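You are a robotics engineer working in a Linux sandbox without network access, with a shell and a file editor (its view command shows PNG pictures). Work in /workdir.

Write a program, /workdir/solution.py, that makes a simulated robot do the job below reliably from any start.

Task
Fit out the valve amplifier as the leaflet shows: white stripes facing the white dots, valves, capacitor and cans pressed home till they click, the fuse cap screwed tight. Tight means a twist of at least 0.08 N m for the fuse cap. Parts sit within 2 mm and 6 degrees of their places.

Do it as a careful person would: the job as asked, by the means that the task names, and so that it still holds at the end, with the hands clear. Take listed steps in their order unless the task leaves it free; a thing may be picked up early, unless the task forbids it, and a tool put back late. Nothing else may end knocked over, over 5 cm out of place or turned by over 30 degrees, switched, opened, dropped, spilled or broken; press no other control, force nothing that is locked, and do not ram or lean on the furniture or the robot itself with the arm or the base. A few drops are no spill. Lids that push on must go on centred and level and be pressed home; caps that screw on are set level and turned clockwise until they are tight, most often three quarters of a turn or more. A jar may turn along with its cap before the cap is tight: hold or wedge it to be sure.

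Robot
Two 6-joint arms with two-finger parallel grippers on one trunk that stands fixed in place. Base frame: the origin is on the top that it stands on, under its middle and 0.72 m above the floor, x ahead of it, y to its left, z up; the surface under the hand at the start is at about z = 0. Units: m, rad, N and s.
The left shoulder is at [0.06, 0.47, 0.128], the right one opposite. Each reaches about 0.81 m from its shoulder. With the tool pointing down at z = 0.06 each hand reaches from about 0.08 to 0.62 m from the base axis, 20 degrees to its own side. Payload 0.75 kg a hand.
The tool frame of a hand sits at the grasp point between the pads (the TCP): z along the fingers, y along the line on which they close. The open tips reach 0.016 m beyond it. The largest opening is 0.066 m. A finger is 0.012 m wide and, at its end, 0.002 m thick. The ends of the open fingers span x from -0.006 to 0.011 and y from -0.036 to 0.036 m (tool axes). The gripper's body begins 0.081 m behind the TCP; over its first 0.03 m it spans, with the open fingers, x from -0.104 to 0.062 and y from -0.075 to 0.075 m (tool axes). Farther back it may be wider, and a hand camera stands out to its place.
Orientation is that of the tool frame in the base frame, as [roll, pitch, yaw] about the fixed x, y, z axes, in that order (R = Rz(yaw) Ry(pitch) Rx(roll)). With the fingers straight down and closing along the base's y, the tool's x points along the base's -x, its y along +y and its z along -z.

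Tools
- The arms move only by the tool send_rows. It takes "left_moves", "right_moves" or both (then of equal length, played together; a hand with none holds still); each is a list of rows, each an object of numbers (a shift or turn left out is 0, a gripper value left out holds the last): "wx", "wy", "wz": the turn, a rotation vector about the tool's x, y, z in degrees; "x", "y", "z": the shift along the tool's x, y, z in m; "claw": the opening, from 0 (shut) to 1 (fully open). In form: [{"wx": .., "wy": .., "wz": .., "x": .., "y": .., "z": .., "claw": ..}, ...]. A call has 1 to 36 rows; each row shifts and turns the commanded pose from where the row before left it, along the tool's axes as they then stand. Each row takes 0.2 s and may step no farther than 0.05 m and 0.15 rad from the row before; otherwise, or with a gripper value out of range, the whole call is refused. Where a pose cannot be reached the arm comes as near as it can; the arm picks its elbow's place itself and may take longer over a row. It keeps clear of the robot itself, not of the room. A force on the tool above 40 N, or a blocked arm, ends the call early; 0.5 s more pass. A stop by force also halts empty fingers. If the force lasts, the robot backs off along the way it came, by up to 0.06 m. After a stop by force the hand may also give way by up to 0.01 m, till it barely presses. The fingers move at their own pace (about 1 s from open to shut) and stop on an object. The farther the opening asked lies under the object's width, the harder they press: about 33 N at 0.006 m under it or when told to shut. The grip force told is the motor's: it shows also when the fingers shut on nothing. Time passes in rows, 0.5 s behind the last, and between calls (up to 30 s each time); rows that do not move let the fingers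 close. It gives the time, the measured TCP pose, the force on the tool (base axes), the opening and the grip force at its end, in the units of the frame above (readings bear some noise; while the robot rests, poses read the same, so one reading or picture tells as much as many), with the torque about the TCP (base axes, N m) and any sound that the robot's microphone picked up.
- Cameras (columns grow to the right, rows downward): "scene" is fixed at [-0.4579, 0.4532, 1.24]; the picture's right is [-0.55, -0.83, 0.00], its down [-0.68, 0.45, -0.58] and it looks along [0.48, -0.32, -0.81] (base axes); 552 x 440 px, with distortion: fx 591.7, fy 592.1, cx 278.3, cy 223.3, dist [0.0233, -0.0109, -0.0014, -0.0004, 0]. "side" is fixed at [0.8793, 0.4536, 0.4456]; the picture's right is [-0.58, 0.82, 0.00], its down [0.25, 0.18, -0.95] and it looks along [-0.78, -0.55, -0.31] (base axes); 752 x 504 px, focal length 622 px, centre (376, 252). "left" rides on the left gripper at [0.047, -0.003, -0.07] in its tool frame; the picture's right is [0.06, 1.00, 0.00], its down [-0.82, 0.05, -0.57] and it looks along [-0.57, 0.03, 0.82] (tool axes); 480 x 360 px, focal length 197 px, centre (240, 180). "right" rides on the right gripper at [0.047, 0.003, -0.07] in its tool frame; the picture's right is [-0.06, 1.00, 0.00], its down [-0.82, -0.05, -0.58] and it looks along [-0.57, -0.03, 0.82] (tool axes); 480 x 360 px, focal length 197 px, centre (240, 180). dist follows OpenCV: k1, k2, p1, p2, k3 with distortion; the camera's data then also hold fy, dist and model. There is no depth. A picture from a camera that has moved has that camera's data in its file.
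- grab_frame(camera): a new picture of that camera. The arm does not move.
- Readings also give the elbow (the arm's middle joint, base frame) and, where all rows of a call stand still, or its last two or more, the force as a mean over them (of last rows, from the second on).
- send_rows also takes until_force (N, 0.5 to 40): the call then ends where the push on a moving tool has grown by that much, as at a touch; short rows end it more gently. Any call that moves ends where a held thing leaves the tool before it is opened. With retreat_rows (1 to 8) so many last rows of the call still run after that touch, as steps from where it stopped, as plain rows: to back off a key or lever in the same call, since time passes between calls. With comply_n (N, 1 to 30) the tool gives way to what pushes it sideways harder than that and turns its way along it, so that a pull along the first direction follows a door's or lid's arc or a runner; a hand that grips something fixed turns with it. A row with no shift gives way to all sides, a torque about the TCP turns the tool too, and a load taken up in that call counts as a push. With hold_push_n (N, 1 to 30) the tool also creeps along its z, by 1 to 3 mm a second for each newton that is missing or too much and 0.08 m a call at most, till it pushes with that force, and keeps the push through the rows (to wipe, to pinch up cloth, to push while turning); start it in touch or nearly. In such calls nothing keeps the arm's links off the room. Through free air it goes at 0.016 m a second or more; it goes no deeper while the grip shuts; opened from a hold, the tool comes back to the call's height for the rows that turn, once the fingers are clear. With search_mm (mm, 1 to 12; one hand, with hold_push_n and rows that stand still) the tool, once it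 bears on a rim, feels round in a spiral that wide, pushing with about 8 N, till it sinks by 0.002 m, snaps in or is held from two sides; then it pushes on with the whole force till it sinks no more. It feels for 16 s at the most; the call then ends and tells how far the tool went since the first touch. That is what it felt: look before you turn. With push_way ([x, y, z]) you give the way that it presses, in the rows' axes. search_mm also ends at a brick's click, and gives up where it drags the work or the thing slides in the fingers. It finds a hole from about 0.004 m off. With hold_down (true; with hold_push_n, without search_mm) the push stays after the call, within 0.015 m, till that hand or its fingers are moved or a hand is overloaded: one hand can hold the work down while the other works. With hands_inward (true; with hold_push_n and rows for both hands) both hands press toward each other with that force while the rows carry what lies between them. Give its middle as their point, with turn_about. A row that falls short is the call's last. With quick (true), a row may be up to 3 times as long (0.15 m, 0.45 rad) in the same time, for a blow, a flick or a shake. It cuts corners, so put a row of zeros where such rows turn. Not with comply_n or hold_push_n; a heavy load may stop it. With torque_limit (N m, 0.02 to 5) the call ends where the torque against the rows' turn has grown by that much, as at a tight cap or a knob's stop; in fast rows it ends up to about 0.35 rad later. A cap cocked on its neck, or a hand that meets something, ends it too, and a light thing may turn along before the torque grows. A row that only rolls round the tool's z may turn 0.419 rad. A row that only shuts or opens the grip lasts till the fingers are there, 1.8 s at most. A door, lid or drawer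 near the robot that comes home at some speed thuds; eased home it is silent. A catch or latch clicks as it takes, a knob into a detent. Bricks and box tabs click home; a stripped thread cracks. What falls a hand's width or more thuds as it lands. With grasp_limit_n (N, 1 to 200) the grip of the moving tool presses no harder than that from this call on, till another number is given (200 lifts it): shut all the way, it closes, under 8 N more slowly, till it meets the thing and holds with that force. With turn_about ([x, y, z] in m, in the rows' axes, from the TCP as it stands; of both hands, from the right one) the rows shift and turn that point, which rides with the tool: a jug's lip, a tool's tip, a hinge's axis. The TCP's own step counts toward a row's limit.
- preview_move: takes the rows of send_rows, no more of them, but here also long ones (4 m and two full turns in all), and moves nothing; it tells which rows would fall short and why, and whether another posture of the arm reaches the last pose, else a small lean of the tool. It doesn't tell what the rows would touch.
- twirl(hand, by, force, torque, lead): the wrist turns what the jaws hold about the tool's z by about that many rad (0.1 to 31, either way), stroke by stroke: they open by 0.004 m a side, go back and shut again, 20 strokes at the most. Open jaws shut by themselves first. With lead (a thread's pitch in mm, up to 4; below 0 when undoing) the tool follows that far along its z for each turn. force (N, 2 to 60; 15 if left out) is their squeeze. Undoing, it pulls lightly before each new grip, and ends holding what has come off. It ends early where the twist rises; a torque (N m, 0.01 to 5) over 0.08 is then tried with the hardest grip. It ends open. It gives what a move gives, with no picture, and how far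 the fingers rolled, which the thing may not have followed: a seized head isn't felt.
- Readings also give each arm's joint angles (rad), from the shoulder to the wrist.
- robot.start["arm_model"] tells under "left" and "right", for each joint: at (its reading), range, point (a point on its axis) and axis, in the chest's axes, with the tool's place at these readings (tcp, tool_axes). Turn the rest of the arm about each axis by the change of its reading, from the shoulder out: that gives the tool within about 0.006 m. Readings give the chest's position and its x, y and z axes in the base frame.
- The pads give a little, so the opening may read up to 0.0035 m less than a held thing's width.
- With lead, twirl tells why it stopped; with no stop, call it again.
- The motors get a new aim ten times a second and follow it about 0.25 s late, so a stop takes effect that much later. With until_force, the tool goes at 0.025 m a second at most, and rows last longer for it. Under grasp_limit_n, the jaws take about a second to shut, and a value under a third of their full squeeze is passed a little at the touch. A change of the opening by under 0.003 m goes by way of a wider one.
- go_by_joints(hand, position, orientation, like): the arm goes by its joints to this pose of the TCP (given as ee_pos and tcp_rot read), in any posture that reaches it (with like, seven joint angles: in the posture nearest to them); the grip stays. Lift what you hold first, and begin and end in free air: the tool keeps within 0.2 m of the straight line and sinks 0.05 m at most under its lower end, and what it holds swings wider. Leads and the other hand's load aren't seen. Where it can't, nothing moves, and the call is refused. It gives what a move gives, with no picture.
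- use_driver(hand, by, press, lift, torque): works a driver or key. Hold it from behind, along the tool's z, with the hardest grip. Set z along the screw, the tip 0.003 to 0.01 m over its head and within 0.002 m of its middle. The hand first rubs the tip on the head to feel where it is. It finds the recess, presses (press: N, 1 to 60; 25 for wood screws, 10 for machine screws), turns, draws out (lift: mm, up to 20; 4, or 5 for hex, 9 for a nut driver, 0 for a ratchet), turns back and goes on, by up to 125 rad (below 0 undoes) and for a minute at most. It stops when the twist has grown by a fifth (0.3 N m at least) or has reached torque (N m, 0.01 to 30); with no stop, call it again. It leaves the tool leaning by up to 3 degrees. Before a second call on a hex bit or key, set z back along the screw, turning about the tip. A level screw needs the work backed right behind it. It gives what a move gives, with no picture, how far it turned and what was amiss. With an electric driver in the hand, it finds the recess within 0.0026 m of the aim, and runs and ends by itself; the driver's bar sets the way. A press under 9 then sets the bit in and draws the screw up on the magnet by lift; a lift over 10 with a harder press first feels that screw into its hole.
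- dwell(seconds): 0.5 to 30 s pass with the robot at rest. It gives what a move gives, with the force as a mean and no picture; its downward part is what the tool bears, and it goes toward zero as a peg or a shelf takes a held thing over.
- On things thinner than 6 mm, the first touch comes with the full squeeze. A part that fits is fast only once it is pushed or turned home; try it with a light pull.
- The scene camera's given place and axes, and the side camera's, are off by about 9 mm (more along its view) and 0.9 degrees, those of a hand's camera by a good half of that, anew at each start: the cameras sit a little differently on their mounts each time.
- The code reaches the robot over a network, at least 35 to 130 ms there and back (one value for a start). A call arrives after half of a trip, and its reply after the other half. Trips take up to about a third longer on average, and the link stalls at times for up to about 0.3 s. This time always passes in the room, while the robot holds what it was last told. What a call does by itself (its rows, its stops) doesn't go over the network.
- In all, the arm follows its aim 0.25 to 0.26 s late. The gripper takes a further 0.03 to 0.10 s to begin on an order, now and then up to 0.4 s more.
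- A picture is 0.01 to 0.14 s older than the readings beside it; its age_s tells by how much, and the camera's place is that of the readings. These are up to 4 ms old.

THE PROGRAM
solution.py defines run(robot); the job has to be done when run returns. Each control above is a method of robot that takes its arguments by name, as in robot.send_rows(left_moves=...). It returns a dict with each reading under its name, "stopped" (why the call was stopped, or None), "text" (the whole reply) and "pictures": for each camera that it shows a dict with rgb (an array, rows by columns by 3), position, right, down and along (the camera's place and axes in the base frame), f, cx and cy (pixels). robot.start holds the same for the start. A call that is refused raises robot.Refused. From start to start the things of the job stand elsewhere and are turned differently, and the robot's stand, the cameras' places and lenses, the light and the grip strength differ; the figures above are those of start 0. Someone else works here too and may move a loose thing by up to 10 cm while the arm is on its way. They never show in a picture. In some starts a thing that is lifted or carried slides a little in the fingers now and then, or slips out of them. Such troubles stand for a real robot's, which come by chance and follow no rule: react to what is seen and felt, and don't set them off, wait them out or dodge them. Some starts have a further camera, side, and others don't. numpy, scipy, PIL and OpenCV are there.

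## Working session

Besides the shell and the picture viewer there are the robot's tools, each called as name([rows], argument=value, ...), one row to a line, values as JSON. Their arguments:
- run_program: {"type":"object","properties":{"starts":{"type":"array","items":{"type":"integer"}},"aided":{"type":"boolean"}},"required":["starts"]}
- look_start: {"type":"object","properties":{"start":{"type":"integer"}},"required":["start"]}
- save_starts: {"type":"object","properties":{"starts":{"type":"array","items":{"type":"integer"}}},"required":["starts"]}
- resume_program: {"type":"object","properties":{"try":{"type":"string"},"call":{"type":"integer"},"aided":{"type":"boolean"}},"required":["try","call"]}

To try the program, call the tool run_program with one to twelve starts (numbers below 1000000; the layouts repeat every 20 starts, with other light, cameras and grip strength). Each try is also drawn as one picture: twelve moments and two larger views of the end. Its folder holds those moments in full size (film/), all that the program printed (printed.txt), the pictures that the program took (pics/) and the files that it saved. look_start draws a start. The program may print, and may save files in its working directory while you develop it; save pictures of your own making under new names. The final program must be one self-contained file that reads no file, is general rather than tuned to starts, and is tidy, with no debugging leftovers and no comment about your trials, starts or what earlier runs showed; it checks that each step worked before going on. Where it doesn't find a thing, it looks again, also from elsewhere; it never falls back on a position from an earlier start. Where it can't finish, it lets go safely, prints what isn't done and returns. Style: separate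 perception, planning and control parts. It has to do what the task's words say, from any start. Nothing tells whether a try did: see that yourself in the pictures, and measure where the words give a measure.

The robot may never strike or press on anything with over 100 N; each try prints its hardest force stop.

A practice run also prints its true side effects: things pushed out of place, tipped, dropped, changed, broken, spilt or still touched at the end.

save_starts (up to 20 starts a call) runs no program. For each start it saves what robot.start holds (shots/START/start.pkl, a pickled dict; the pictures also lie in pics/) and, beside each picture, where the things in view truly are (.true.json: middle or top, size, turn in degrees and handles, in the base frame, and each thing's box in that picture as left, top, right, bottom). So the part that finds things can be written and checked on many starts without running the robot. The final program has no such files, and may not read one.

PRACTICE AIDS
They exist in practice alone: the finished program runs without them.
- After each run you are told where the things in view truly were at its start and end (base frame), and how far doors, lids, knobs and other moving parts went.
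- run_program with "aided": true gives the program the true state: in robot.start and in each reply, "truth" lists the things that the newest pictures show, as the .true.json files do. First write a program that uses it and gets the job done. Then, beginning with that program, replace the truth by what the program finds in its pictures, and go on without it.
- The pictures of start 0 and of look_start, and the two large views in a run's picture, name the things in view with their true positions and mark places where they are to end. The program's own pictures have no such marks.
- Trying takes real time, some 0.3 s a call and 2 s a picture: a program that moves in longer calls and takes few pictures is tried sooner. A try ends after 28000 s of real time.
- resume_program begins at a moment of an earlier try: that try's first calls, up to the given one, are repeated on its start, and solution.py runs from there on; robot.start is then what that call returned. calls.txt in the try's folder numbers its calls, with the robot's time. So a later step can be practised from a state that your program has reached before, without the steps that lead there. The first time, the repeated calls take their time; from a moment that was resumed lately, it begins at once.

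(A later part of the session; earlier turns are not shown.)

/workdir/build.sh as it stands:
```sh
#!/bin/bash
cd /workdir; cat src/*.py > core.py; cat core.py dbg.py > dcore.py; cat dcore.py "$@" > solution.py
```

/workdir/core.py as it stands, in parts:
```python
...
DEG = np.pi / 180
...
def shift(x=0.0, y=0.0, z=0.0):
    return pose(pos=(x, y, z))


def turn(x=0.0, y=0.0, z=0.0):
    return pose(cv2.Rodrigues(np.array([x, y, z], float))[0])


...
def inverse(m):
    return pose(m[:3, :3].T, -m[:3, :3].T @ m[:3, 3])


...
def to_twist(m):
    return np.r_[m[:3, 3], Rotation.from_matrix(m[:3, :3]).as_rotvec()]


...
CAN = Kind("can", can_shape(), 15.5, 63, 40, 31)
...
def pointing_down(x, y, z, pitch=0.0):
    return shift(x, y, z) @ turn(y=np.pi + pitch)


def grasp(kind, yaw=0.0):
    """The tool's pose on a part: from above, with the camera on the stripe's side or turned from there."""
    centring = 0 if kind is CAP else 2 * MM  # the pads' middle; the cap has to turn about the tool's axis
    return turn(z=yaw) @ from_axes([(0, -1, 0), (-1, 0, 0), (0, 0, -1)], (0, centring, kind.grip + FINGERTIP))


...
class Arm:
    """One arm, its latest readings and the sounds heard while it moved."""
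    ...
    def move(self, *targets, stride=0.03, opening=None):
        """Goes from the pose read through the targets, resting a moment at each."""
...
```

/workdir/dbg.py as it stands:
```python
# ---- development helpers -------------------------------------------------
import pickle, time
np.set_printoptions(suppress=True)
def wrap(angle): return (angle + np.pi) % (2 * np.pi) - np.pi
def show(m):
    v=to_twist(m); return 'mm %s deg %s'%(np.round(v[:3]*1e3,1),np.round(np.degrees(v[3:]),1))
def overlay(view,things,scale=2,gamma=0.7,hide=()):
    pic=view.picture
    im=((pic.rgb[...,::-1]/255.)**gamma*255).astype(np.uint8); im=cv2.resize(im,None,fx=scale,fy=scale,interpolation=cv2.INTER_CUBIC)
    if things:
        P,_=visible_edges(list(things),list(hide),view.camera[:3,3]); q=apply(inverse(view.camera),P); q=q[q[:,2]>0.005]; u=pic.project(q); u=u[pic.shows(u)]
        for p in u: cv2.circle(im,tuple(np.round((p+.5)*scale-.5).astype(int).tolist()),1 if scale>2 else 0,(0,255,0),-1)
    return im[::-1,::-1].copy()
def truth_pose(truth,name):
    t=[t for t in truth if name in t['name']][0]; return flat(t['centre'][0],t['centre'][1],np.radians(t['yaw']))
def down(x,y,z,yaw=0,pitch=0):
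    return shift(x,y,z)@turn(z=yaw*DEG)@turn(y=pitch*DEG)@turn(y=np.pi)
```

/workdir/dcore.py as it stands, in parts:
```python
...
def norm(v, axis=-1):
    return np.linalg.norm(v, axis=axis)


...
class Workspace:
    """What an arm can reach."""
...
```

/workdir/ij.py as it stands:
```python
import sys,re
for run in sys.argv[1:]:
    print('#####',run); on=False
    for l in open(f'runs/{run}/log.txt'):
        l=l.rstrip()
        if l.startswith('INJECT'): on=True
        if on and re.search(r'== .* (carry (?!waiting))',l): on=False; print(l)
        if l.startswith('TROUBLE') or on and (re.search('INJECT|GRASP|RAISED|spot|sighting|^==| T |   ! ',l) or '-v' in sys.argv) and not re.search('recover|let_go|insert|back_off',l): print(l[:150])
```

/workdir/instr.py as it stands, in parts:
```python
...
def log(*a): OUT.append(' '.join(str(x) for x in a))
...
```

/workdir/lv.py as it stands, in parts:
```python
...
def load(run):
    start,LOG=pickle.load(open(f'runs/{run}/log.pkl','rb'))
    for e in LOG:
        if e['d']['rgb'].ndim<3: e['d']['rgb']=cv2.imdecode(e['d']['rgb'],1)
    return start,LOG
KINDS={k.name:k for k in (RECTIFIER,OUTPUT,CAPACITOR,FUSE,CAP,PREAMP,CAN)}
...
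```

run_program(starts=[3,15,10,4], aided=true)

```text
start 3: the program ran to its end; ended at 965 s after 645 calls; force stops 0; side effects: none; picture: runs/040_start3/film.png
truly, at the start (base frame, m): amplifier chassis middle [0.172, -0.006, 0.058], turned -81.0 degrees; ceramic fuse middle [0.177, 0.256, 0.025], turned -94.0 degrees; rectifier valve middle [0.319, 0.325, 0.059], turned -54.0 degrees; output valve middle [0.313, 0.245, 0.056], turned -149.0 degrees; output valve middle [0.251, 0.33, 0.056], turned -69.0 degrees; smoothing capacitor middle [0.245, 0.25, 0.038], turned -94.0 degrees; fuse cap middle [0.183, 0.335, 0.022], turned -94.0 degrees; preamp valve middle [0.194, -0.236, 0.037], turned -90.0 degrees; preamp valve middle [0.26, -0.236, 0.037], turned -90.0 degrees; preamp valve middle [0.326, -0.236, 0.037], turned -90.0 degrees; screening can middle [0.194, -0.304, 0.041], turned -90.0 degrees; screening can middle [0.26, -0.304, 0.041], turned -90.0 degrees; screening can middle [0.326, -0.304, 0.041], turned -90.0 degrees; small valve board middle [0.26, -0.27, 0.009], turned -90.0 degrees; large valve board middle [0.248, 0.29, 0.012], turned -94.0 degrees; head cover middle [0.515, -0.04, -0.118], turned -90.0 degrees
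truly, at the end (base frame, m): amplifier chassis middle [0.172, -0.006, 0.058], turned -81.0 degrees; ceramic fuse middle [0.177, 0.256, 0.025], turned -94.0 degrees; rectifier valve middle [0.319, 0.325, 0.059], turned -54.0 degrees; output valve middle [0.313, 0.245, 0.056], turned -149.0 degrees; output valve middle [0.251, 0.33, 0.056], turned -69.0 degrees; smoothing capacitor middle [0.124, 0.051, 0.086], turned -80.0 degrees; fuse cap middle [0.115, 0.113, 0.08], turned 144.0 degrees; preamp valve middle [0.381, -0.519, 0.011], turned 134.0 degrees; preamp valve middle [0.259, -0.237, 0.037], turned -89.0 degrees; preamp valve middle [0.325, -0.237, 0.037], turned -89.0 degrees; screening can middle [0.161, -0.312, 0.024], turned 90.0 degrees; screening can middle [0.261, -0.305, 0.041], turned -91.0 degrees; screening can middle [0.326, -0.305, 0.041], turned -89.0 degrees; large valve board middle [0.248, 0.29, 0.012], turned -94.0 degrees; small valve board middle [0.259, -0.271, 0.009], turned -89.0 degrees; amplifier leaflet middle [0.504, -0.467, 0.133], turned -94.0 degrees
Setback: the capacitor isn't where it was.
Setback: slipped.
capacitor ok t140
Setback: slipped.
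fuse cap ok t396
Setback: slipped.
Setback: the hand has no room round the preamp valve.
Setback: the hand has no room round the preamp valve.
Setback: the hand has no room round the preamp valve.
Setback: the hand has no room round the preamp valve.
Setback: the hand has no room round the preamp valve.
Setback: the hand has no room round the preamp valve.
Setback: the hand has no room round the preamp valve.
middle preamp valve undone t575
Setback: slipped.
Setback: the can doesn't sit in the fingers as it did.
Setback: the can doesn't sit in the fingers as it did.
Setback: the can isn't where it was.
Setback: the can isn't in the fingers.
Setback: the can doesn't sit in the fingers as it did.
Setback: the can doesn't sit in the fingers as it did.
Setback: the waiting can doesn't go in.
middle can undone t939

start 15: the program ran to its end; ended at 1364 s after 948 calls; force stops 1, the hardest at 55 N; side effects: none; picture: runs/040_start15/film.png
truly, at the start (base frame, m): amplifier chassis middle [0.227, -0.082, 0.058], turned -89.0 degrees; ceramic fuse middle [0.187, 0.15, 0.025], turned -90.0 degrees; rectifier valve middle [0.323, 0.229, 0.059], turned -50.0 degrees; output valve middle [0.323, 0.149, 0.056], turned -145.0 degrees; output valve middle [0.255, 0.229, 0.056], turned -65.0 degrees; smoothing capacitor middle [0.255, 0.149, 0.038], turned -90.0 degrees; fuse cap middle [0.187, 0.23, 0.022], turned -90.0 degrees; preamp valve middle [0.212, -0.331, 0.037], turned -109.0 degrees; preamp valve middle [0.275, -0.352, 0.037], turned -109.0 degrees; preamp valve middle [0.337, -0.373, 0.037], turned -109.0 degrees; screening can middle [0.191, -0.396, 0.041], turned -109.0 degrees; screening can middle [0.253, -0.417, 0.041],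 turned -109.0 degrees; screening can middle [0.316, -0.438, 0.041], turned -109.0 degrees; amplifier leaflet middle [0.53, -0.445, 0.133], turned -92.0 degrees; large valve board middle [0.255, 0.189, 0.012], turned -90.0 degrees; small valve board middle [0.264, -0.384, 0.009], turned -109.0 degrees
truly, at the end (base frame, m): amplifier chassis middle [0.227, -0.082, 0.058], turned -89.0 degrees; ceramic fuse middle [0.187, 0.15, 0.025], turned -91.0 degrees; rectifier valve middle [0.323, 0.229, 0.059], turned -50.0 degrees; output valve middle [0.323, 0.149, 0.056], turned -145.0 degrees; output valve middle [0.255, 0.229, 0.056], turned -65.0 degrees; smoothing capacitor middle [0.237, 0.099, 0.038], turned -90.0 degrees; fuse cap middle [0.217, -0.055, 0.069], turned -149.0 degrees; preamp valve middle [0.19, -0.138, 0.086], turned -79.0 degrees; preamp valve middle [0.274, -0.352, 0.037], turned -111.0 degrees; preamp valve middle [0.336, -0.373, 0.037], turned -108.0 degrees; screening can middle [0.188, -0.398, 0.041], turned -136.0 degrees; screening can middle [0.254, -0.417, 0.041], turned -108.0 degrees; screening can middle [0.315, -0.438, 0.041], turned -108.0 degrees; small valve board middle [0.263, -0.385, 0.009], turned -108.0 degrees; large valve board middle [0.255, 0.189, 0.012], turned -90.0 degrees; amplifier leaflet middle [0.53, -0.445, 0.133], turned -92.0 degrees
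Setback: slipped.
Setback: stopped in row 2 (left hand): the force on the tool passed its limit at 55 N (the readings are from after the stop); the commanded pose is now the measured one.
Setback: the hand has no room round the capacitor.
Setback: the hand has no room round the capacitor.
Setback: the hand has no room round the capacitor.
Setback: the hand has no room round the capacitor.
Setback: the hand has no room round the capacitor.
Setback: the hand has no room round the capacitor.
capacitor undone t145
Setback: slipped.
Setback: the fuse cap doesn't go in.
Setback: the fuse cap doesn't go in.
Setback: the fuse cap doesn't go in.
Setback: the fuse cap doesn't go in.
Setback: the fuse cap doesn't go in.
Setback: the fuse cap doesn't go in.
Setback: the fuse cap doesn't go in.
fuse cap undone t714
Setback: slipped.
middle preamp valve ok t890
Setback: the can has slid down in the fingers.
Setback: the can has slid down in the fingers.
Setback: the can has slid down in the fingers.
Setback: slipped.
Setback: the can isn't in the fingers.
Setback: the right arm doesn't get where it is sent.
Setback: the right arm doesn't get where it is sent.
Setback: the can doesn't sit in the fingers as it did.
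middle can undone t1337

start 10: the program ran to its end; ended at 891 s after 625 calls; force stops 0; side effects: none; picture: runs/040_start10/film.png
truly, at the start (base frame, m): amplifier chassis middle [0.234, -0.059, 0.058], turned -95.0 degrees; ceramic fuse middle [0.179, 0.222, 0.025], turned -106.0 degrees; rectifier valve middle [0.332, 0.261, 0.059], turned -66.0 degrees; output valve middle [0.31, 0.184, 0.056], turned -161.0 degrees; output valve middle [0.267, 0.28, 0.056], turned -81.0 degrees; smoothing capacitor middle [0.245, 0.203, 0.038], turned -106.0 degrees; fuse cap middle [0.202, 0.299, 0.022], turned -106.0 degrees; preamp valve middle [0.194, -0.286, 0.037], turned -90.0 degrees; preamp valve middle [0.26, -0.286, 0.037], turned -90.0 degrees; preamp valve middle [0.326, -0.286, 0.037], turned -90.0 degrees; screening can middle [0.194, -0.354, 0.041], turned -90.0 degrees; screening can middle [0.26, -0.354, 0.041], turned -90.0 degrees; screening can middle [0.326, -0.354, 0.041], turned -90.0 degrees; large valve board middle [0.256, 0.241, 0.012], turned -106.0 degrees; small valve board middle [0.26, -0.32, 0.009], turned -90.0 degrees; amplifier leaflet middle [0.501, -0.387, 0.133], turned -92.0 degrees
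truly, at the end (base frame, m): amplifier chassis middle [0.234, -0.059, 0.058], turned -95.0 degrees; ceramic fuse middle [0.179, 0.222, 0.025], turned -106.0 degrees; rectifier valve middle [0.332, 0.261, 0.059], turned -66.0 degrees; output valve middle [0.309, 0.184, 0.056], turned -162.0 degrees; output valve middle [0.267, 0.28, 0.056], turned -81.0 degrees; smoothing capacitor middle [0.202, 0.008, 0.085], turned -87.0 degrees; fuse cap middle [0.208, 0.07, 0.08], turned 101.0 degrees; preamp valve middle [0.191, -0.112, 0.086], turned 24.0 degrees; preamp valve middle [0.259, -0.287, 0.037], turned -90.0 degrees; preamp valve middle [0.325, -0.286, 0.037], turned -90.0 degrees; screening can middle [0.216, -0.368, 0.025], turned -153.0 degrees; screening can middle [0.26, -0.355, 0.041], turned -90.0 degrees; screening can middle [0.326, -0.354, 0.041], turned -90.0 degrees; small valve board middle [0.259, -0.321, 0.009], turned -90.0 degrees; large valve board middle [0.256, 0.241, 0.012], turned -106.0 degrees; amplifier leaflet middle [0.501, -0.387, 0.133], turned -92.0 degrees
Setback: slipped.
capacitor ok t216
Setback: slipped.
fuse cap ok t493
Setback: slipped.
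middle preamp valve ok t653
Setback: slipped.
Setback: the can isn't in the fingers.
Setback: the can isn't in the fingers.
Setback: the can isn't in the fingers.
Setback: the can isn't in the fingers.
Setback: the can isn't in the fingers.
Setback: the can isn't in the fingers.
Setback: stopped in row 4 (right hand): the held thing left the tool; the commanded pose is now the measured one.
middle can undone t881

start 4: the program ran to its end; ended at 1108 s after 549 calls; force stops 4, the hardest at 50 N; side effects: none; picture: runs/040_start4/film.png
truly, at the start (base frame, m): amplifier chassis middle [0.241, -0.053, 0.058], turned -101.0 degrees; ceramic fuse middle [0.246, 0.207, 0.025], turned -95.0 degrees; rectifier valve middle [0.388, 0.274, 0.059], turned -55.0 degrees; output valve middle [0.381, 0.194, 0.056], turned -150.0 degrees; output valve middle [0.321, 0.28, 0.056], turned -70.0 degrees; smoothing capacitor middle [0.313, 0.201, 0.038], turned -95.0 degrees; fuse cap middle [0.253, 0.286, 0.022], turned -95.0 degrees; preamp valve middle [0.252, -0.284, 0.037], turned -91.0 degrees; preamp valve middle [0.318, -0.285, 0.037], turned -91.0 degrees; preamp valve middle [0.384, -0.286, 0.037], turned -91.0 degrees; screening can middle [0.251, -0.352, 0.041], turned -91.0 degrees; screening can middle [0.317, -0.353, 0.041], turned -91.0 degrees; screening can middle [0.383, -0.354, 0.041], turned -91.0 degrees; small valve board middle [0.318, -0.319, 0.009], turned -91.0 degrees; large valve board middle [0.317, 0.24, 0.012], turned -95.0 degrees; amplifier leaflet middle [0.569, -0.421, 0.133], turned -95.0 degrees
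truly, at the end (base frame, m): amplifier chassis middle [0.241, -0.053, 0.058], turned -101.0 degrees; ceramic fuse middle [0.246, 0.215, 0.025], turned -91.0 degrees; rectifier valve middle [0.39, 0.277, 0.059], turned -57.0 degrees; output valve middle [0.381, 0.198, 0.056], turned -152.0 degrees; output valve middle [0.323, 0.285, 0.056], turned -72.0 degrees; smoothing capacitor middle [0.326, 0.126, 0.018], turned 174.0 degrees; fuse cap middle [0.245, 0.211, 0.035], turned -90.0 degrees; preamp valve middle [0.273, -0.235, 0.013], turned -96.0 degrees; preamp valve middle [0.318, -0.286, 0.037], turned -91.0 degrees; preamp valve middle [0.384, -0.286, 0.037], turned -91.0 degrees; screening can middle [0.193, -0.101, 0.088], turned -29.0 degrees; screening can middle [0.317, -0.354, 0.041], turned -90.0 degrees; screening can middle [0.383, -0.354, 0.041], turned -90.0 degrees; small valve board middle [0.317, -0.32, 0.009], turned -90.0 degrees; large valve board middle [0.318, 0.246, 0.012], turned -97.0 degrees; amplifier leaflet middle [0.569, -0.421, 0.133], turned -95.0 degrees
Setback: slipped.
Setback: the capacitor isn't where it was.
Setback: the capacitor isn't where it was.
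Setback: the capacitor isn't in the fingers.
Setback: the capacitor isn't where it was.
Setback: stopped in row 4 (left hand): the force on the tool passed its limit at 48 N (the readings are from after the stop); the commanded pose is now the measured one.
Setback: the capacitor isn't where it was.
Setback: the capacitor isn't where it was.
capacitor undone t331
Setback: slipped.
Setback: stopped in row 3 (left hand): the force on the tool passed its limit at 43 N (the readings are from after the stop); the commanded pose is now the measured one.
Setback: the fuse cap isn't in the fingers.
Setback: the hand has no room round the fuse cap.
Setback: stopped in row 2 (left hand): the force on the tool passed its limit at 42 N (the readings are from after the stop); the commanded pose is now the measured one.
Setback: the fuse cap isn't in the fingers.
Setback: the hand has no room round the fuse cap.
Setback: the hand has no room round the fuse cap.
fuse cap undone t714
Setback: slipped.
Setback: the hand has no room round the preamp valve.
Setback: the preamp valve isn't in the fingers.
Setback: stopped in row 10 (right hand): the force on the tool passed its limit at 50 N (the readings are from after the stop); the commanded pose is now the measured one.
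Setback: the preamp valve isn't where it was.
Setback: the hand has no room round the preamp valve.
Setback: the preamp valve isn't where it was.
Setback: the preamp valve isn't in the fingers.
middle preamp valve undone t930
Setback: slipped.
middle can ok t1103
```

```bash
cd /workdir; sed -n '/t89[0-9] right pick can/,/INJECT can/p' runs/040_start15/log.txt | grep -v "step\|foot" | cut -c1-140 | head -70; sed -n '/INJECT capac/,/pick fuse cap/p' runs/040_start15/log.txt | cut -c1-220 | head -40
```

```text
== t890 right pick can
  [116] t893 small board 0.82/550 mm [7.8 8.2 5.3] deg [ 2.1 -2.4 -0.7]
      can stands 0.75/91 mm [-0.  -0.1  0. ] deg [-0.  0. -0.]
  [117] t896 small board 0.83/436 mm [-3.  -1.4  0.3] deg [-0.1  0.4  0.6]
      can stands 0.76/91 mm [ 0. -0. -0.] deg [ 0. -0.  0.]
        T screening can [0.19, -0.396, 0.088] yaw -108.0 tilt 0 (47 mm)
      can held 0.67/78 mm [-0.1  0.2  0.1] deg [ 0.2 -0.1  0. ]
      can held 0.67/78 mm [-0.1  0.2  8. ] deg [ 0.1 -0.1  0. ]
TROUBLE t907 the can has slid down in the fingers
== t907 right recover None
== t911 right carry waiting can
        T screening can [0.193, -0.394, 0.08] yaw -108.0 tilt 1 (9 mm)
  [119] t913 small board 0.85/294 mm [0.6 1.  0.4] deg [ 0.2 -0.1 -0.3]
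      can held 0.65/77 mm [-0.2  0.3 -0.1] deg [0.3 0.1 0. ]
      can held 0.65/78 mm [-0.2  0.4  7.7] deg [0.3 0.1 0. ]
== t913 right insert waiting can
        T screening can [0.19, -0.397, 0.054] yaw -108.0 tilt 0 (26 mm)
  [120] t915 small board 0.86/295 mm [-0.4 -0.4 -0.4] deg [-0.2  0.1  0.1]
      can held 0.79/78 mm [ 0.1  0.5 -0.2] deg [0.4 0.  0. ]
        T screening can [0.189, -0.396, 0.041] yaw -109.0 tilt 1 (13 mm)
  [121] t923 small board 0.85/299 mm [ 0.2 -0.  -0.1] deg [ 0.  -0.1  0.1]
      can held 0.81/78 mm [ 0.4 -0.8  0.6] deg [-0.5 -0.5  0. ]
== t923 right let_go can
== t926 right pick can
  [122] t928 small board 0.82/479 mm [0.  0.8 0.6] deg [ 0.2  0.1 -0.2]
      can stands 0.77/91 mm [ 0.  -0.1 -0. ] deg [-0.  0. -0.]
  [123] t932 small board 0.83/441 mm [-0.3 -0.6 -0.1] deg [-0.1  0.   0.2]
      can stands 0.78/91 mm [ 0. -0. -0.] deg [-0. -0. -0.]
        T screening can [0.188, -0.395, 0.09] yaw -108.0 tilt 2 (49 mm)
      can held 0.72/79 mm [-1.3  0.7  0.3] deg [ 0.4  1.2 -0. ]
      can held 0.71/79 mm [-1.4  0.8  8.1] deg [ 0.4  1.2 -0. ]
TROUBLE t942 the can has slid down in the fingers
== t942 right recover None
== t947 right carry waiting can
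        T screening can [0.193, -0.395, 0.078] yaw -108.0 tilt 2 (13 mm)
  [125] t949 small board 0.86/296 mm [ 0.4  0.6 -0.4] deg [ 0.  -0.1 -0.2]
      can held 0.77/79 mm [-0.3 -0.   0.1] deg [-0.   0.4 -0. ]
== t949 right insert waiting can
        T screening can [0.19, -0.397, 0.054] yaw -108.0 tilt 0 (24 mm)
  [126] t950 small board 0.87/303 mm [-0.9 -0.7  0. ] deg [-0.   0.1  0.2]
      can held 0.75/79 mm [-0.1  0.2  0. ] deg [0.2 0.2 0. ]
        T screening can [0.19, -0.396, 0.041] yaw -108.0 tilt 1 (13 mm)
  [127] t959 small board 0.87/302 mm [-0.1 -0.5 -0.4] deg [-0.1  0.   0.1]
      can held 0.82/79 mm [ 0.7 -0.8  0.3] deg [-0.9 -0.7 -0. ]
== t959 right let_go can
== t962 right pick can
  [128] t964 small board 0.83/489 mm [1.4 1.5 0.9] deg [ 0.3 -0.1 -0.3]
      can stands 0.77/91 mm [ 0.  -0.1  0. ] deg [-0. -0. -0.]
  [129] t968 small board 0.82/444 mm [-0.8 -1.  -0.2] deg [-0.2  0.1  0.3]
      can stands 0.77/91 mm [ 0. -0. -0.] deg [-0. -0. -0.]
        T screening can [0.19, -0.395, 0.09] yaw -108.0 tilt 2 (49 mm)
      can held 0.67/78 mm [-1.3  0.9 -0.1] deg [0.5 1.1 0. ]
      can held 0.67/78 mm [-1.3  1.   7.7] deg [0.6 1.  0. ]
TROUBLE t979 the can has slid down in the fingers
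== t979 right recover None
== t983 right carry waiting can
        T screening can [0.191, -0.394, 0.078] yaw -108.0 tilt 2 (12 mm)
  [131] t985 small board 0.87/294 mm [-0.   0.6  0.1] deg [ 0.  -0.  -0.2]
      can held 0.78/79 mm [-0.4 -0.5  0.3] deg [-0.3  0.5 -0. ]
== t985 right insert waiting can
        T screening can [0.19, -0.397, 0.053] yaw -108.0 tilt 0 (25 mm)
  [132] t986 small board 0.86/301 mm [-0.7 -0.7 -0.3] deg [-0.1  0.1  0.2]
      can held 0.78/79 mm [-0.1  0.2  0. ] deg [0.2 0.2 0. ]
        T screening can [0.19, -0.397, 0.041] yaw -108.0 tilt 1 (12 mm)
  [133] t993 small board 0.85/300 mm [-0.2 -0.5 -0.3] deg [-0.  -0.1  0.1]
      can held 0.81/80 mm [ 1.2 -1.   0.5] deg [-0.9 -1.2 -0. ]
== t993 right let_go can
== t996 right pick can
  [134] t998 small board 0.82/485 mm [1.4 2.  0.8] deg [ 0.3 -0.  -0.3]
      can stands 0.73/91 mm [ 0.1 -0.1  0. ] deg [-0. -0. -0.]
INJECT capacitor [0.238 0.105 0.143]
   ! t71 left  heard: thud F [-2.2, 5.0, -2.4] Tz -0.02 w 41.0 p [0.24, 0.1054, 0.1917]
TROUBLE t74 slipped
== t74 left recover None
== t76 left search capacitor
        T smoothing capacitor [0.237, 0.099, 0.038] yaw -90.0 tilt 9 (73 mm)
  [13] t79 large board 0.68/385 mm [-0.3  0.   0.1] deg [0.1 0.  0.2]
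      capacitor stands 0.10/138 mm [ 2.5 -1.1 -0. ] deg [ 0.  0. -0.]
  [13] spot capacitor ext 19
  [14] t83 large board 0.75/483 mm [-6.4 -2.5  3.2] deg [ 0.   1.6 -0.8]
  [14] spot capacitor ext 220
        sighting ev 7 sup 0.46 [ 0.201 -0.053  0.075] chassis fallen [ 0.05 -1.   -0.04]
        sighting ev 6 sup 0.49 [0.237 0.094 0.031] large board upright [ 0. -0.  1.]
        sighting ev 4 sup 0.49 [0.324 0.161 0.04 ] large board upright [ 0. -0.  1.]
        sighting ev 4 sup 0.51 [0.285 0.058 0.086] chassis upright [ 0. -0.  1.]
  [15] t101 chassis 0.76/835 mm [-1.6 -4.9  1.1] deg [ 0.3 -1.5  0.7]
  [15] spot capacitor ext 19
      RAISED 41
  [16] t105 chassis 0.70/358 mm [ 4.7 13.6  0. ] deg [ 0.2 -0.1  0. ]
      capacitor stands 0.38/141 mm [-7.4 -4.  -0. ] deg [ 0. -0. -0.]
  [16] spot capacitor ext 19
        sighting ev 25 sup 0.54 [0.24  0.099 0.031] large board upright [ 0. -0.  1.]
        sighting ev 10 sup 0.46 [0.246 0.103 0.019] large board fallen [ 0.99  0.01 -0.12]
== t105 left pick capacitor
      RAISED 37
  [17] t108 large board 0.62/579 mm [-1.5 -2.8 -1. ] deg [-0.4  0.   0.7]
      capacitor stands 0.46/139 mm [2.6 1.3 0. ] deg [-0. -0. -0.]
      GRASP 3 room 8
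  [18] t113 large board 0.46/249 mm [ 0.2 -2.1  1.2] deg [ 0.7 -0.2 -0.3]
      capacitor stands 0.42/136 mm [ 0. -0.  0.] deg [ 0.  0. -0.]
   ! t115 left stopped in row 2 (left hand): the force on the tool passed its limit at 55 N (the readings are from after the stop) heard: None F [-0.3, 2.7, 14.1] Tz -0.18 w 52.4 p [0.2441, 0.0947, 0.0726]
TROUBLE t115 stopped in row 2 (left hand): the force on the tool passed its limit at 55 N (the readings are from after the stop); the commanded pose is now the measured one
== t115 left recover None
== t117 left pick capacitor
  [19] t119 large board 0.52/318 mm [-0.5  0.3 -1.2] deg [-0.4 -0.   0.2]
      capacitor stands 0.45/134 mm [2.3 1.9 0. ] deg [-0.  0.  0.]
      GRASP 0 room -20
TROUBLE t119 the hand has no room round the capacitor
== t119 left recover None
== t122 left pick capacitor
```

```bash
cd /workdir && python3 - <<'EOF'
from lv import *
start,LOG=load('040_start15')
print('grasp z',grasp(CAN)[2,3])
for k in list(range(116,125))+list(range(134,138)):
    e=LOG[k]; print(k,e['tag'],np.round((inverse(e['tool'])@e['part'])[:3,3]*1e3,1),np.round(np.array(e['r'][e['h']+'_joint angles'])/DEG), e['r'][e['h']+'_ee_pos'], e['r'][e['h']+'_wrist_force'],e['r'][e['h']+'_gripper_width'])
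import glob
from collections import defaultdict
D=defaultdict(list)
for r in sorted(glob.glob('runs/039*')):
    start,LOG=load(r[5:])
    for e in LOG:
        if e.get('held') and e['tag']=='pick': D[e['kind']].append(((inverse(e['tool'])@e['part'])[2,3]-grasp(KINDS[e['kind']])[2,3])*1e3)
for k,v in D.items(): print(k,np.round(np.sort(v),1))
EOF
```

```text
grasp z 0.056
116 pick [ -7.4 -14.3 110.1] [ 30. -42.   0. 146.   2.  71.  49.] [0.1893, -0.3856, 0.1203] [0.2, -1.4, 3.6] 0.0487
117 pick [ 3.5  2.6 65.4] [ 34. -36.   0. 152.  -3.  61.  55.] [0.1923, -0.3932, 0.0749] [0.6, 0.9, 3.2] 0.0487
118 pick [ 3.   0.4 63.8] [ 34. -39.   0. 144.  -3.  72.  55.] [0.194, -0.3907, 0.121] [0.9, -0.7, -4.6] 0.0301
119 carry [ 2.6  0.5 63.9] [ 33. -39.   0. 146.  -2.  69.  54.] [0.1959, -0.3894, 0.1131] [-0.7, 0.2, 2.5] 0.0301
120 insert [ 2.2  0.5 64. ] [ 33. -37.   0. 150.  -3.  64.  55.] [0.1934, -0.3915, 0.0865] [0.6, 0.1, 3.8] 0.0301
121 insert [ 3.   0.  63.4] [ 33. -35.   0. 152.  -2.  60.  54.] [0.1929, -0.3914, 0.0727] [1.1, 0.4, 6.8] 0.0301
122 pick [  1.7   0.7 110.8] [ 34. -41.   0. 145.  -3.  72.  56.] [0.1906, -0.3913, 0.1205] [1.2, 0.0, -4.5] 0.0495
123 pick [ 2.1  1.3 69.2] [ 34. -37.   0. 152.  -2.  62.  55.] [0.1906, -0.3923, 0.0789] [0.2, -0.1, 3.5] 0.0495
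124 pick [ 0.5  1.5 67.2] [ 34. -41.   0. 144.  -2.  74.  54.] [0.1898, -0.3909, 0.1261] [0.0, 2.2, -4.7] 0.0303
134 pick [  1.3  -0.7 110. ] [ 34. -40.   0. 145.  -2.  72.  54.] [0.1921, -0.3908, 0.1196] [0.0, -0.2, -4.9] 0.0491
135 pick [ 4.4  0.1 64.6] [ 33. -37.   0. 153.  -2.  60.  54.] [0.1932, -0.3929, 0.0743] [-0.1, 0.4, 3.1] 0.0491
136 pick [ 3.5  0.3 62.5] [ 34. -41.   0. 145.  -2.  73.  54.] [0.1923, -0.392, 0.1239] [1.3, 0.3, -4.8] 0.0302
137 search [  3.2  -2.1 111.8] [ 34. -41.   0. 145.  -2.  72.  34.] [0.193, -0.3904, 0.1218] [1.7, 1.5, 2.7] 0.064
rectifier [-2.9 -2.3 -1.8 -1.1 -1.1 -1.  -0.8 -0.3  0.   0.2]
output valve [-4.4 -3.4 -2.8 -2.8 -2.7 -2.6 -2.6 -2.6 -2.6 -2.4 -2.3 -2.3 -2.2 -2.1
 -1.9 -1.9 -1.9 -1.8 -1.7 -1.7 -1.6 -1.5 -1.5 -1.2 -1.1 -0.   1.1]
capacitor [-3.1 -2.1 -1.9 -1.5 -1.3 -0.9 -0.7  0.1]
fuse [-0.7 -0.4 -0.2  1.1  2.   2.7  3.3  4.6]
fuse cap [-1.4 -1.  -0.9 -0.8  0.5  0.7  0.9  1. ]
preamp valve [-2.3 -2.2 -2.1 -2.  -2.  -1.7 -1.7 -1.5 -1.4 -1.3 -1.2 -1.1 -0.9 -0.9
 -0.9 -0.8 -0.7 -0.6 -0.5  0.2  0.4  0.5  0.9  1.1]
can [-2.7 -2.1 -1.5 -1.5 -1.5 -1.3 -1.3 -1.3 -1.2 -1.1 -0.9 -0.8 -0.7 -0.2
 -0.2 -0.1 -0.  -0.   0.2  0.3  0.8  0.8  0.9  1. ]
```

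```bash
cd /workdir && cat > rn.py <<'EOF'
from dcore import *
import glob,sys
first=True
for r in sorted(glob.glob('runs/'+sys.argv[1]+'/log.pkl')):
    start,LOG=pickle.load(open(r,'rb'))
    if first:
        m=start['arm_model']['right']; print({k:np.round(v,3).tolist() for k,v in m.items()}); first=False
    W={n:Workspace(start,n) for n in ('left','right')}; best={}
    for e in LOG:
        h=e['h']; R=Rotation.from_euler('xyz',e['r'][h+'_tcp_rot']).as_matrix()
        d=norm(np.array(e['r'][h+'_ee_pos'])-W[h].hand*R[:,2]-W[h].shoulder)
        if h not in best or d<best[h][0]: best[h]=(d,d/W[h].length,e['r'][h+'_joint angles'][3]/DEG,e['kind'])
    print(r.split('/')[1],int(r.split('/')[1].split('start')[1].split('_')[0])%20,*['| %s d %.3f (%.3f) elbow %.0f %s'%(h,*b) for h,b in best.items() if b[0]<0.235])
EOF
python3 rn.py '0[234][0789]*' | grep "|\|range"
```

```text
Traceback (most recent call last):
  File "/workdir/rn.py", line 7, in <module>
    m=start['arm_model']['right']; print({k:np.round(v,3).tolist() for k,v in m.items()}); first=False
                                            ~~~~~~~~^^^^^
numpy._core._exceptions._UFuncOutputCastingError: Cannot cast ufunc 'multiply' output from dtype('float64') to dtype('bool') with casting rule 'same_kind'
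```

```bash
cd /workdir && sed -i 's/print({k:np.round(v,3).tolist() for k,v in m.items()})/print(m)/' rn.py; python3 rn.py '0[234][0789]*' | grep "|\|range"
```

```text
{'at': [0.88907, 0.19513, 0.0, 1.26449, 0.00367, 1.6996, 0.88418], 'range': [[-3.05433, 3.05433], [-1.81514, 1.22173], [0.0, 0.0], [0.03491, 3.10669], [-3.05433, 3.05433], [-1.8326, 2.19911], [-3.05433, 3.05433]], 'point': [[0.06, -0.47, -0.048], [0.06, -0.47, 0.0], [0.06, -0.47, 0.0], [0.1334, -0.3795, 0.2828], [0.2587, -0.2251, 0.305], [0.3213, -0.148, 0.3161], [0.3198, -0.1491, 0.2114]], 'axis': [[0.0, 0.0, 1.0], [-0.7765, 0.6301, 0.0], [0.0, 0.0, 0.0], [-0.7765, 0.6301, 0.0], [0.6262, 0.7717, 0.111], [-0.7768, 0.6298, 0.0037], [-0.0139, -0.0113, -0.9998]], 'slides': [False, False, False, False, False, False, False], 'tcp': [0.3186, -0.1502, 0.1164], 'tool_axes': [[-0.9999, -0.0046, 0.0132], [-0.0047, 0.9999, -0.0112], [-0.0131, -0.0113, -0.9999]]}
027_start9001 1 | left d 0.219 (0.361) elbow 149 fuse cap
028_start3 3 | left d 0.211 (0.348) elbow 151 fuse cap
028_start8 8 | left d 0.215 (0.355) elbow 150 fuse cap
029_start100040 0 | right d 0.223 (0.368) elbow 148 can | left d 0.204 (0.336) elbow 152 fuse cap
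029_start110229 9 | right d 0.234 (0.386) elbow 146 can
029_start200061 1 | left d 0.217 (0.359) elbow 149 fuse cap
029_start210250 10 | right d 0.221 (0.365) elbow 148 can
029_start310271 11 | left d 0.223 (0.368) elbow 148 fuse cap
029_start400103 3 | left d 0.207 (0.342) elbow 151 fuse cap
029_start600145 5 | right d 0.204 (0.337) elbow 152 can
029_start700166 6 | left d 0.216 (0.357) elbow 149 fuse cap
029_start900208 8 | left d 0.217 (0.359) elbow 149 fuse cap
030_start1 1 | left d 0.217 (0.358) elbow 149 fuse cap
030_start10 10 | right d 0.222 (0.367) elbow 148 can
030_start15 15 | right d 0.202 (0.334) elbow 152 can
038_start18 18 | left d 0.226 (0.373) elbow 147 rectifier
039_start411000 0 | right d 0.223 (0.368) elbow 148 can | left d 0.203 (0.336) elbow 152 fuse cap
039_start422021 1 | left d 0.220 (0.362) elbow 149 fuse cap
039_start433042 2 | right d 0.207 (0.341) elbow 151 can
039_start444065 5 | right d 0.207 (0.341) elbow 151 can
039_start455089 9 | right d 0.234 (0.387) elbow 146 can
039_start466116 16 | left d 0.212 (0.349) elbow 150 fuse cap
039_start477137 17 | left d 0.230 (0.380) elbow 147 fuse cap
039_start488154 14 | left d 0.220 (0.364) elbow 149 fuse cap
040_start10 10 | right d 0.162 (0.267) elbow 160 can
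040_start15 15 | right d 0.197 (0.325) elbow 153 can
040_start3 3 | right d 0.217 (0.358) elbow 149 can | left d 0.210 (0.346) elbow 151 fuse cap
```

```bash
cd /workdir && cat > exp8.py <<'EOF'
def run(robot):
    arm=Arm(robot,'right'); W=arm.workspace
    arm.move(pointing_down(0.25,-0.3,0.21))
    def pv(T):
        rows=[]
        for a,b in ((arm.tool,shift(z=0.2-T[2,3])@T),(shift(z=0.2-T[2,3])@T,T)):
            s=to_twist(inverse(a)@b); rows.append(dict(zip(("x","y","z","wx","wy","wz"),np.r_[s[:3],s[3:]/DEG].tolist())))
        return robot.preview_move(right_moves=rows)
    r=pv(pointing_down(0.18,-0.40,0.05)); print({k:v for k,v in r.items() if k!='pictures'})
    r=pv(pointing_down(0.25,-0.35,0.05)); print(r['text']); good=r['text']
    for rad in (0.13,0.14,0.15,0.16,0.17):
        for z in (0.065,0.038):
            row=f'r {rad} z {z}:'
            for tw in (-135,-90,-70,-50,-25,0,25,50,70,90,135):
                a=30*DEG
                T=shift(W.shoulder[0]+rad*np.cos(a),W.shoulder[1]+rad*np.sin(a),z)@turn(z=a+tw*DEG)@turn(y=np.pi)
                t=pv(T)['text']; m=re.findall(r'([0-9.]+) m',t)
                row+=' %s:%s'%(tw,'ok' if t==good else m[-1] if m else '?')
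            print(row)
EOF
./build.sh exp8.py
```

```text
(no output)
```

run_program(starts=[15], aided=true)

```text
start 15: the program ran to its end; ended at 10 s after 113 calls; force stops 0; side effects: none; picture: runs/041_start15/film.png
truly, at the start (base frame, m): amplifier chassis middle [0.227, -0.082, 0.058], turned -89.0 degrees; ceramic fuse middle [0.187, 0.15, 0.025], turned -90.0 degrees; rectifier valve middle [0.323, 0.229, 0.059], turned -50.0 degrees; output valve middle [0.323, 0.149, 0.056], turned -145.0 degrees; output valve middle [0.255, 0.229, 0.056], turned -65.0 degrees; smoothing capacitor middle [0.255, 0.149, 0.038], turned -90.0 degrees; fuse cap middle [0.187, 0.23, 0.022], turned -90.0 degrees; preamp valve middle [0.212, -0.331, 0.037], turned -109.0 degrees; preamp valve middle [0.275, -0.352, 0.037], turned -109.0 degrees; preamp valve middle [0.337, -0.373, 0.037], turned -109.0 degrees; screening can middle [0.191, -0.396, 0.041], turned -109.0 degrees; screening can middle [0.253, -0.417, 0.041], turned -109.0 degrees; screening can middle [0.316, -0.438, 0.041], turned -109.0 degrees; amplifier leaflet middle [0.53, -0.445, 0.133], turned -92.0 degrees; large valve board middle [0.255, 0.189, 0.012], turned -90.0 degrees; small valve board middle [0.264, -0.384, 0.009], turned -109.0 degrees
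truly, at the end (base frame, m): amplifier chassis middle [0.227, -0.082, 0.058], turned -89.0 degrees; ceramic fuse middle [0.187, 0.15, 0.025], turned -90.0 degrees; rectifier valve middle [0.323, 0.229, 0.059], turned -50.0 degrees; output valve middle [0.323, 0.149, 0.056], turned -145.0 degrees; output valve middle [0.255, 0.229, 0.056], turned -65.0 degrees; smoothing capacitor middle [0.255, 0.149, 0.038], turned -90.0 degrees; fuse cap middle [0.187, 0.23, 0.022], turned -90.0 degrees; preamp valve middle [0.212, -0.331, 0.037], turned -109.0 degrees; preamp valve middle [0.275, -0.352, 0.037], turned -109.0 degrees; preamp valve middle [0.337, -0.373, 0.037], turned -109.0 degrees; screening can middle [0.191, -0.396, 0.041], turned -109.0 degrees; screening can middle [0.253, -0.417, 0.041], turned -109.0 degrees; screening can middle [0.316, -0.438, 0.041], turned -109.0 degrees; small valve board middle [0.264, -0.384, 0.009], turned -109.0 degrees; large valve board middle [0.255, 0.189, 0.012], turned -90.0 degrees; amplifier leaflet middle [0.53, -0.445, 0.133], turned -92.0 degrees
yaw': -90.0, 'tilt': 0, 'foot_top_z': [0.009, 0.035]}, {'name': 'preamp valve', 'centre': [0.212, -0.331, 0.037], 'size': [0.021, 0.021, 0.053], 'yaw': -109.0, 'tilt': 0, 'foot_top_z': [0.01, 0.063]}, {'name': 'preamp valve', 'centre': [0.275, -0.352, 0.037], 'size': [0.021, 0.021, 0.053], 'yaw': -109.0, 'tilt': 0, 'foot_top_z': [0.01, 0.063]}, {'name': 'preamp valve', 'centre': [0.337, -0.373, 0.037], 'size': [0.021, 0.021, 0.053], 'yaw': -109.0, 'tilt': 0, 'foot_top_z': [0.01, 0.063]}, {'name': 'screening can', 'centre': [0.191, -0.396, 0.041], 'size': [0.031, 0.031, 0.063], 'yaw': -109.0, 'tilt': 0, 'foot_top_z': [0.009, 0.072]}, {'name': 'screening can', 'centre': [0.253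, -0.417, 0.041], 'size': [0.031, 0.031, 0.063], 'yaw': -109.0, 'tilt': 0, 'foot_top_z': [0.009, 0.072]}, {'name': 'screening can', 'centre': [0.316, -0.438, 0.041], 'size': [0.031, 0.031, 0.063], 'yaw': -109.0, 'tilt': 0, 'foot_top_z': [0.009, 0.072]}, {'name': 'small valve board', 'centre': [0.264, -0.384, 0.009], 'size': [0.15, 0.21, 0.017], 'yaw': -109.0, 'tilt': 0, 'foot_top_z': [0.0, 0.017]}, {'name': 'large valve board', 'centre': [0.255, 0.189, 0.012], 'size': [0.17, 0.21, 0.023], 'yaw': -90.0, 'tilt': 0, 'foot_top_z': [0.0, 0.023]}, {'name': 'amplifier leaflet', 'centre': [0.53, -0.445, 0.133], 'size': [0.42, 0.193, 0.265], 'yaw': -92.0, 'tilt': 0, 'foot_top_z': [0.0, 0.265]}]}
every row is in reach
r 0.13 z 0.065: -135:0.036 -90:0.039 -70:0.039 -50:0.039 -25:0.039 0:ok 25:0.038 50:0.037 70:0.037 90:0.037 135:0.036
r 0.13 z 0.038: -135:0.063 -90:0.066 -70:0.066 -50:0.066 -25:0.066 0:ok 25:0.064 50:0.064 70:0.063 90:0.064 135:0.064
r 0.14 z 0.065: -135:0.025 -90:0.038 -70:0.038 -50:0.039 -25:ok 0:ok 25:0.004 50:0.037 70:0.037 90:0.036 135:0.024
r 0.14 z 0.038: -135:0.052 -90:0.066 -70:0.066 -50:0.066 -25:0.019 0:ok 25:0.032 50:0.064 70:0.063 90:0.064 135:0.049
r 0.15 z 0.065: -135:0.007 -90:0.031 -70:0.036 -50:0.027 -25:ok 0:ok 25:ok 50:0.024 70:0.031 90:0.026 135:0.004
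r 0.15 z 0.038: -135:0.033 -90:0.058 -70:0.063 -50:0.052 -25:ok 0:ok 25:0.005 50:0.051 70:0.057 90:0.052 135:0.032
r 0.16 z 0.065: -135:ok -90:0.008 -70:0.013 -50:ok -25:ok 0:ok 25:ok 50:ok 70:0.009 90:ok 135:ok
r 0.16 z 0.038: -135:0.015 -90:0.037 -70:0.039 -50:0.028 -25:ok 0:ok 25:ok 50:0.027 70:0.034 90:0.029 135:0.015
r 0.17 z 0.065: -135:ok -90:ok -70:ok -50:ok -25:ok 0:ok 25:ok 50:ok 70:ok 90:ok 135:ok
r 0.17 z 0.038: -135:ok -90:0.013 -70:0.017 -50:0.006 -25:ok 0:ok 25:ok 50:0.006 70:0.015 90:0.004 135:ok
```

```bash
cd /workdir && head -c 900 runs/041_start15/printed.txt; echo; grep -n "preview" runs/041_start15/calls.txt | head -3 | cut -c1-300; python3 ij.py 040_start10 040_start3 | grep -v "sighting ev [0-9] \|spot" | cut -c1-140 | sed -n '/INJECT can/,/#####\|INJECT capac/p' | head -130
```

```text
{'stopped': None, 'text': "right hand would fall short: row 2 (row 2: the arm would meet the robot's body; short by 0.037 m and 0.0 rad; no clear posture reaches the last pose from here; it does with the tool turned by [-0.192, 0.192, 0.0] rad about the base axes)", 'right hand would fall short': "row 2 (row 2: the arm would meet the robot's body; short by 0.037 m and 0.0 rad; no clear posture reaches the last pose from here; it does with the tool turned by [-0.192, 0.192, 0.0] rad about the base axes)", 'truth': [{'name': 'amplifier chassis', 'centre': [0.227, -0.082, 0.058], 'size': [0.32, 0.16, 0.116], 'yaw': -89.0, 'tilt': 0, 'foot_top_z': [0.0, 0.116]}, {'name': 'ceramic fuse', 'centre': [0.187, 0.15, 0.025], 'size': [0.006, 0.006, 0.032], 'yaw': -90.0, 'tilt': 0, 'foot_top_z': [0.009, 0.041]}, {'name': 'rectifier valve', 'centre': [0.323, 0.229, 0.059], 'size': [0.039, 0.039, 0.098
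2:2 2.1 s preview_move
3:3 2.1 s preview_move
4:4 2.2 s preview_move
INJECT can [ 0.186 -0.323  0.138]
   ! t671 right  heard: thud F [-2.5, -3.6, -1.3] Tz 0.02 w 36.8 p [0.1878, -0.3231, 0.1928]
TROUBLE t674 slipped
== t676 right search can
        T screening can [0.217, -0.368, 0.025] yaw -153.0 tilt 90 (70 mm)
        sighting ev 34 sup 0.74 [ 0.212 -0.363  0.025] small board fallen [-0.45  0.89  0.03]
        sighting ev 24 sup 0.68 [ 0.21  -0.362  0.027] small board fallen [ 0.42 -0.91  0.04]
== t679 right gather can
      GRASP 14 room 23
TROUBLE t698 the can isn't in the fingers
== t701 right search can
        sighting ev 38 sup 0.77 [ 0.211 -0.363  0.025] small board fallen [-0.45  0.89  0.02]
        sighting ev 36 sup 0.86 [ 0.211 -0.363  0.025] small board fallen [ 0.43 -0.9   0.07]
== t707 right gather can
      GRASP 14 room 23
TROUBLE t729 the can isn't in the fingers
== t732 right search can
        sighting ev 39 sup 0.79 [ 0.211 -0.363  0.026] small board fallen [-0.44  0.9  -0.06]
        sighting ev 28 sup 0.74 [ 0.209 -0.362  0.028] small board fallen [ 0.44 -0.9   0.07]
        sighting ev 26 sup 0.80 [ 0.21  -0.363  0.026] small board fallen [ 0.42 -0.9   0.12]
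== t738 right gather can
      GRASP 8 room 20
TROUBLE t758 the can isn't in the fingers
== t760 right search can
        sighting ev 40 sup 0.81 [ 0.211 -0.363  0.025] small board fallen [-0.44  0.9   0.03]
        sighting ev 33 sup 0.81 [ 0.21  -0.362  0.027] small board fallen [ 0.43 -0.9   0.07]
        sighting ev 10 sup 0.49 [ 0.194 -0.373  0.025] small board fallen [-0.99 -0.03 -0.1 ]
== t767 right gather can
      GRASP 14 room 23
TROUBLE t787 the can isn't in the fingers
== t789 right search can
        sighting ev 38 sup 0.79 [ 0.211 -0.363  0.025] small board fallen [-0.45  0.89  0.02]
        sighting ev 36 sup 0.76 [ 0.211 -0.363  0.025] small board fallen [-0.45  0.89  0.02]
        sighting ev 30 sup 0.77 [ 0.212 -0.363  0.024] small board fallen [ 0.43 -0.9   0.08]
        sighting ev 27 sup 0.72 [ 0.209 -0.362  0.028] small board fallen [ 0.44 -0.89  0.07]
== t796 right gather can
      GRASP 14 room 23
TROUBLE t815 the can isn't in the fingers
== t817 right search can
        sighting ev 39 sup 0.79 [ 0.211 -0.363  0.025] small board fallen [-0.45  0.89  0.03]
        sighting ev 34 sup 0.83 [ 0.211 -0.363  0.024] small board fallen [ 0.43 -0.9   0.07]
        sighting ev 22 sup 0.61 [ 0.211 -0.363  0.025] small board fallen [-0.46  0.88 -0.06]
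        sighting ev 11 sup 0.48 [ 0.195 -0.378  0.026] small board fallen [-0.99  0.11 -0.03]
== t822 right gather can
      GRASP 14 room 23
TROUBLE t843 the can isn't in the fingers
== t846 right search can
        sighting ev 29 sup 0.68 [ 0.212 -0.363  0.024] small board fallen [-0.39  0.92 -0.05]
        sighting ev 25 sup 0.79 [ 0.21  -0.362  0.026] small board fallen [ 0.41 -0.9   0.12]
== t852 right gather can
      GRASP 2 room 5
   ! t881 right stopped in row 4 (right hand): the held thing left the tool heard: None F [0.9, -0.7, 2.9] Tz 0.07 w 0.1 p [0.2094, -0.3864,
TROUBLE t881 stopped in row 4 (right hand): the held thing left the tool; the commanded pose is now the measured one
##### 040_start3
INJECT can [ 0.173 -0.251  0.096]
TROUBLE t596 slipped
== t599 right search can
        T preamp valve [0.22, -0.3, 0.02] yaw -150.0 tilt 90 (8 mm)
        T screening can [0.184, -0.308, 0.025] yaw 17.0 tilt 90 (67 mm)
        sighting ev 19 sup 0.74 [ 0.174 -0.302  0.025] small board fallen [-0.26  0.96  0.04]
        sighting ev 18 sup 0.71 [ 0.173 -0.302  0.026] small board fallen [ 0.28 -0.96  0.01]
        sighting ev 16 sup 0.53 [ 0.185 -0.293  0.026] small board fallen [-0.96 -0.26 -0.07]
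        sighting ev 11 sup 0.49 [ 0.192 -0.321  0.026] small board fallen [-0.99 -0.14 -0.09]
== t602 right gather can
        T screening can [0.187, -0.313, 0.076] yaw 15.0 tilt 89 (51 mm)
== t628 right offer None
        T screening can [0.257, 0.014, 0.216] yaw 46.0 tilt 130 (363 mm)
== t633 left accept can
== t653 left carry waiting can
        T screening can [0.163, -0.04, 0.119] yaw 105.0 tilt 178 (145 mm)
        T screening can [0.164, -0.033, 0.096] yaw 106.0 tilt 179 (24 mm)
        T screening can [0.165, -0.036, 0.088] yaw 106.0 tilt 180 (9 mm)
== t684 right pick can
        T screening can [0.165, -0.038, 0.137] yaw 105.0 tilt 180 (49 mm)
== t702 right carry middle can
TROUBLE t738 the can doesn't sit in the fingers as it did
TROUBLE t744 the can doesn't sit in the fingers as it did
TROUBLE t774 the can isn't where it was
TROUBLE t833 the can isn't in the fingers
TROUBLE t916 the can doesn't sit in the fingers as it did
TROUBLE t923 the can doesn't sit in the fingers as it did
TROUBLE t939 the waiting can doesn't go in
```

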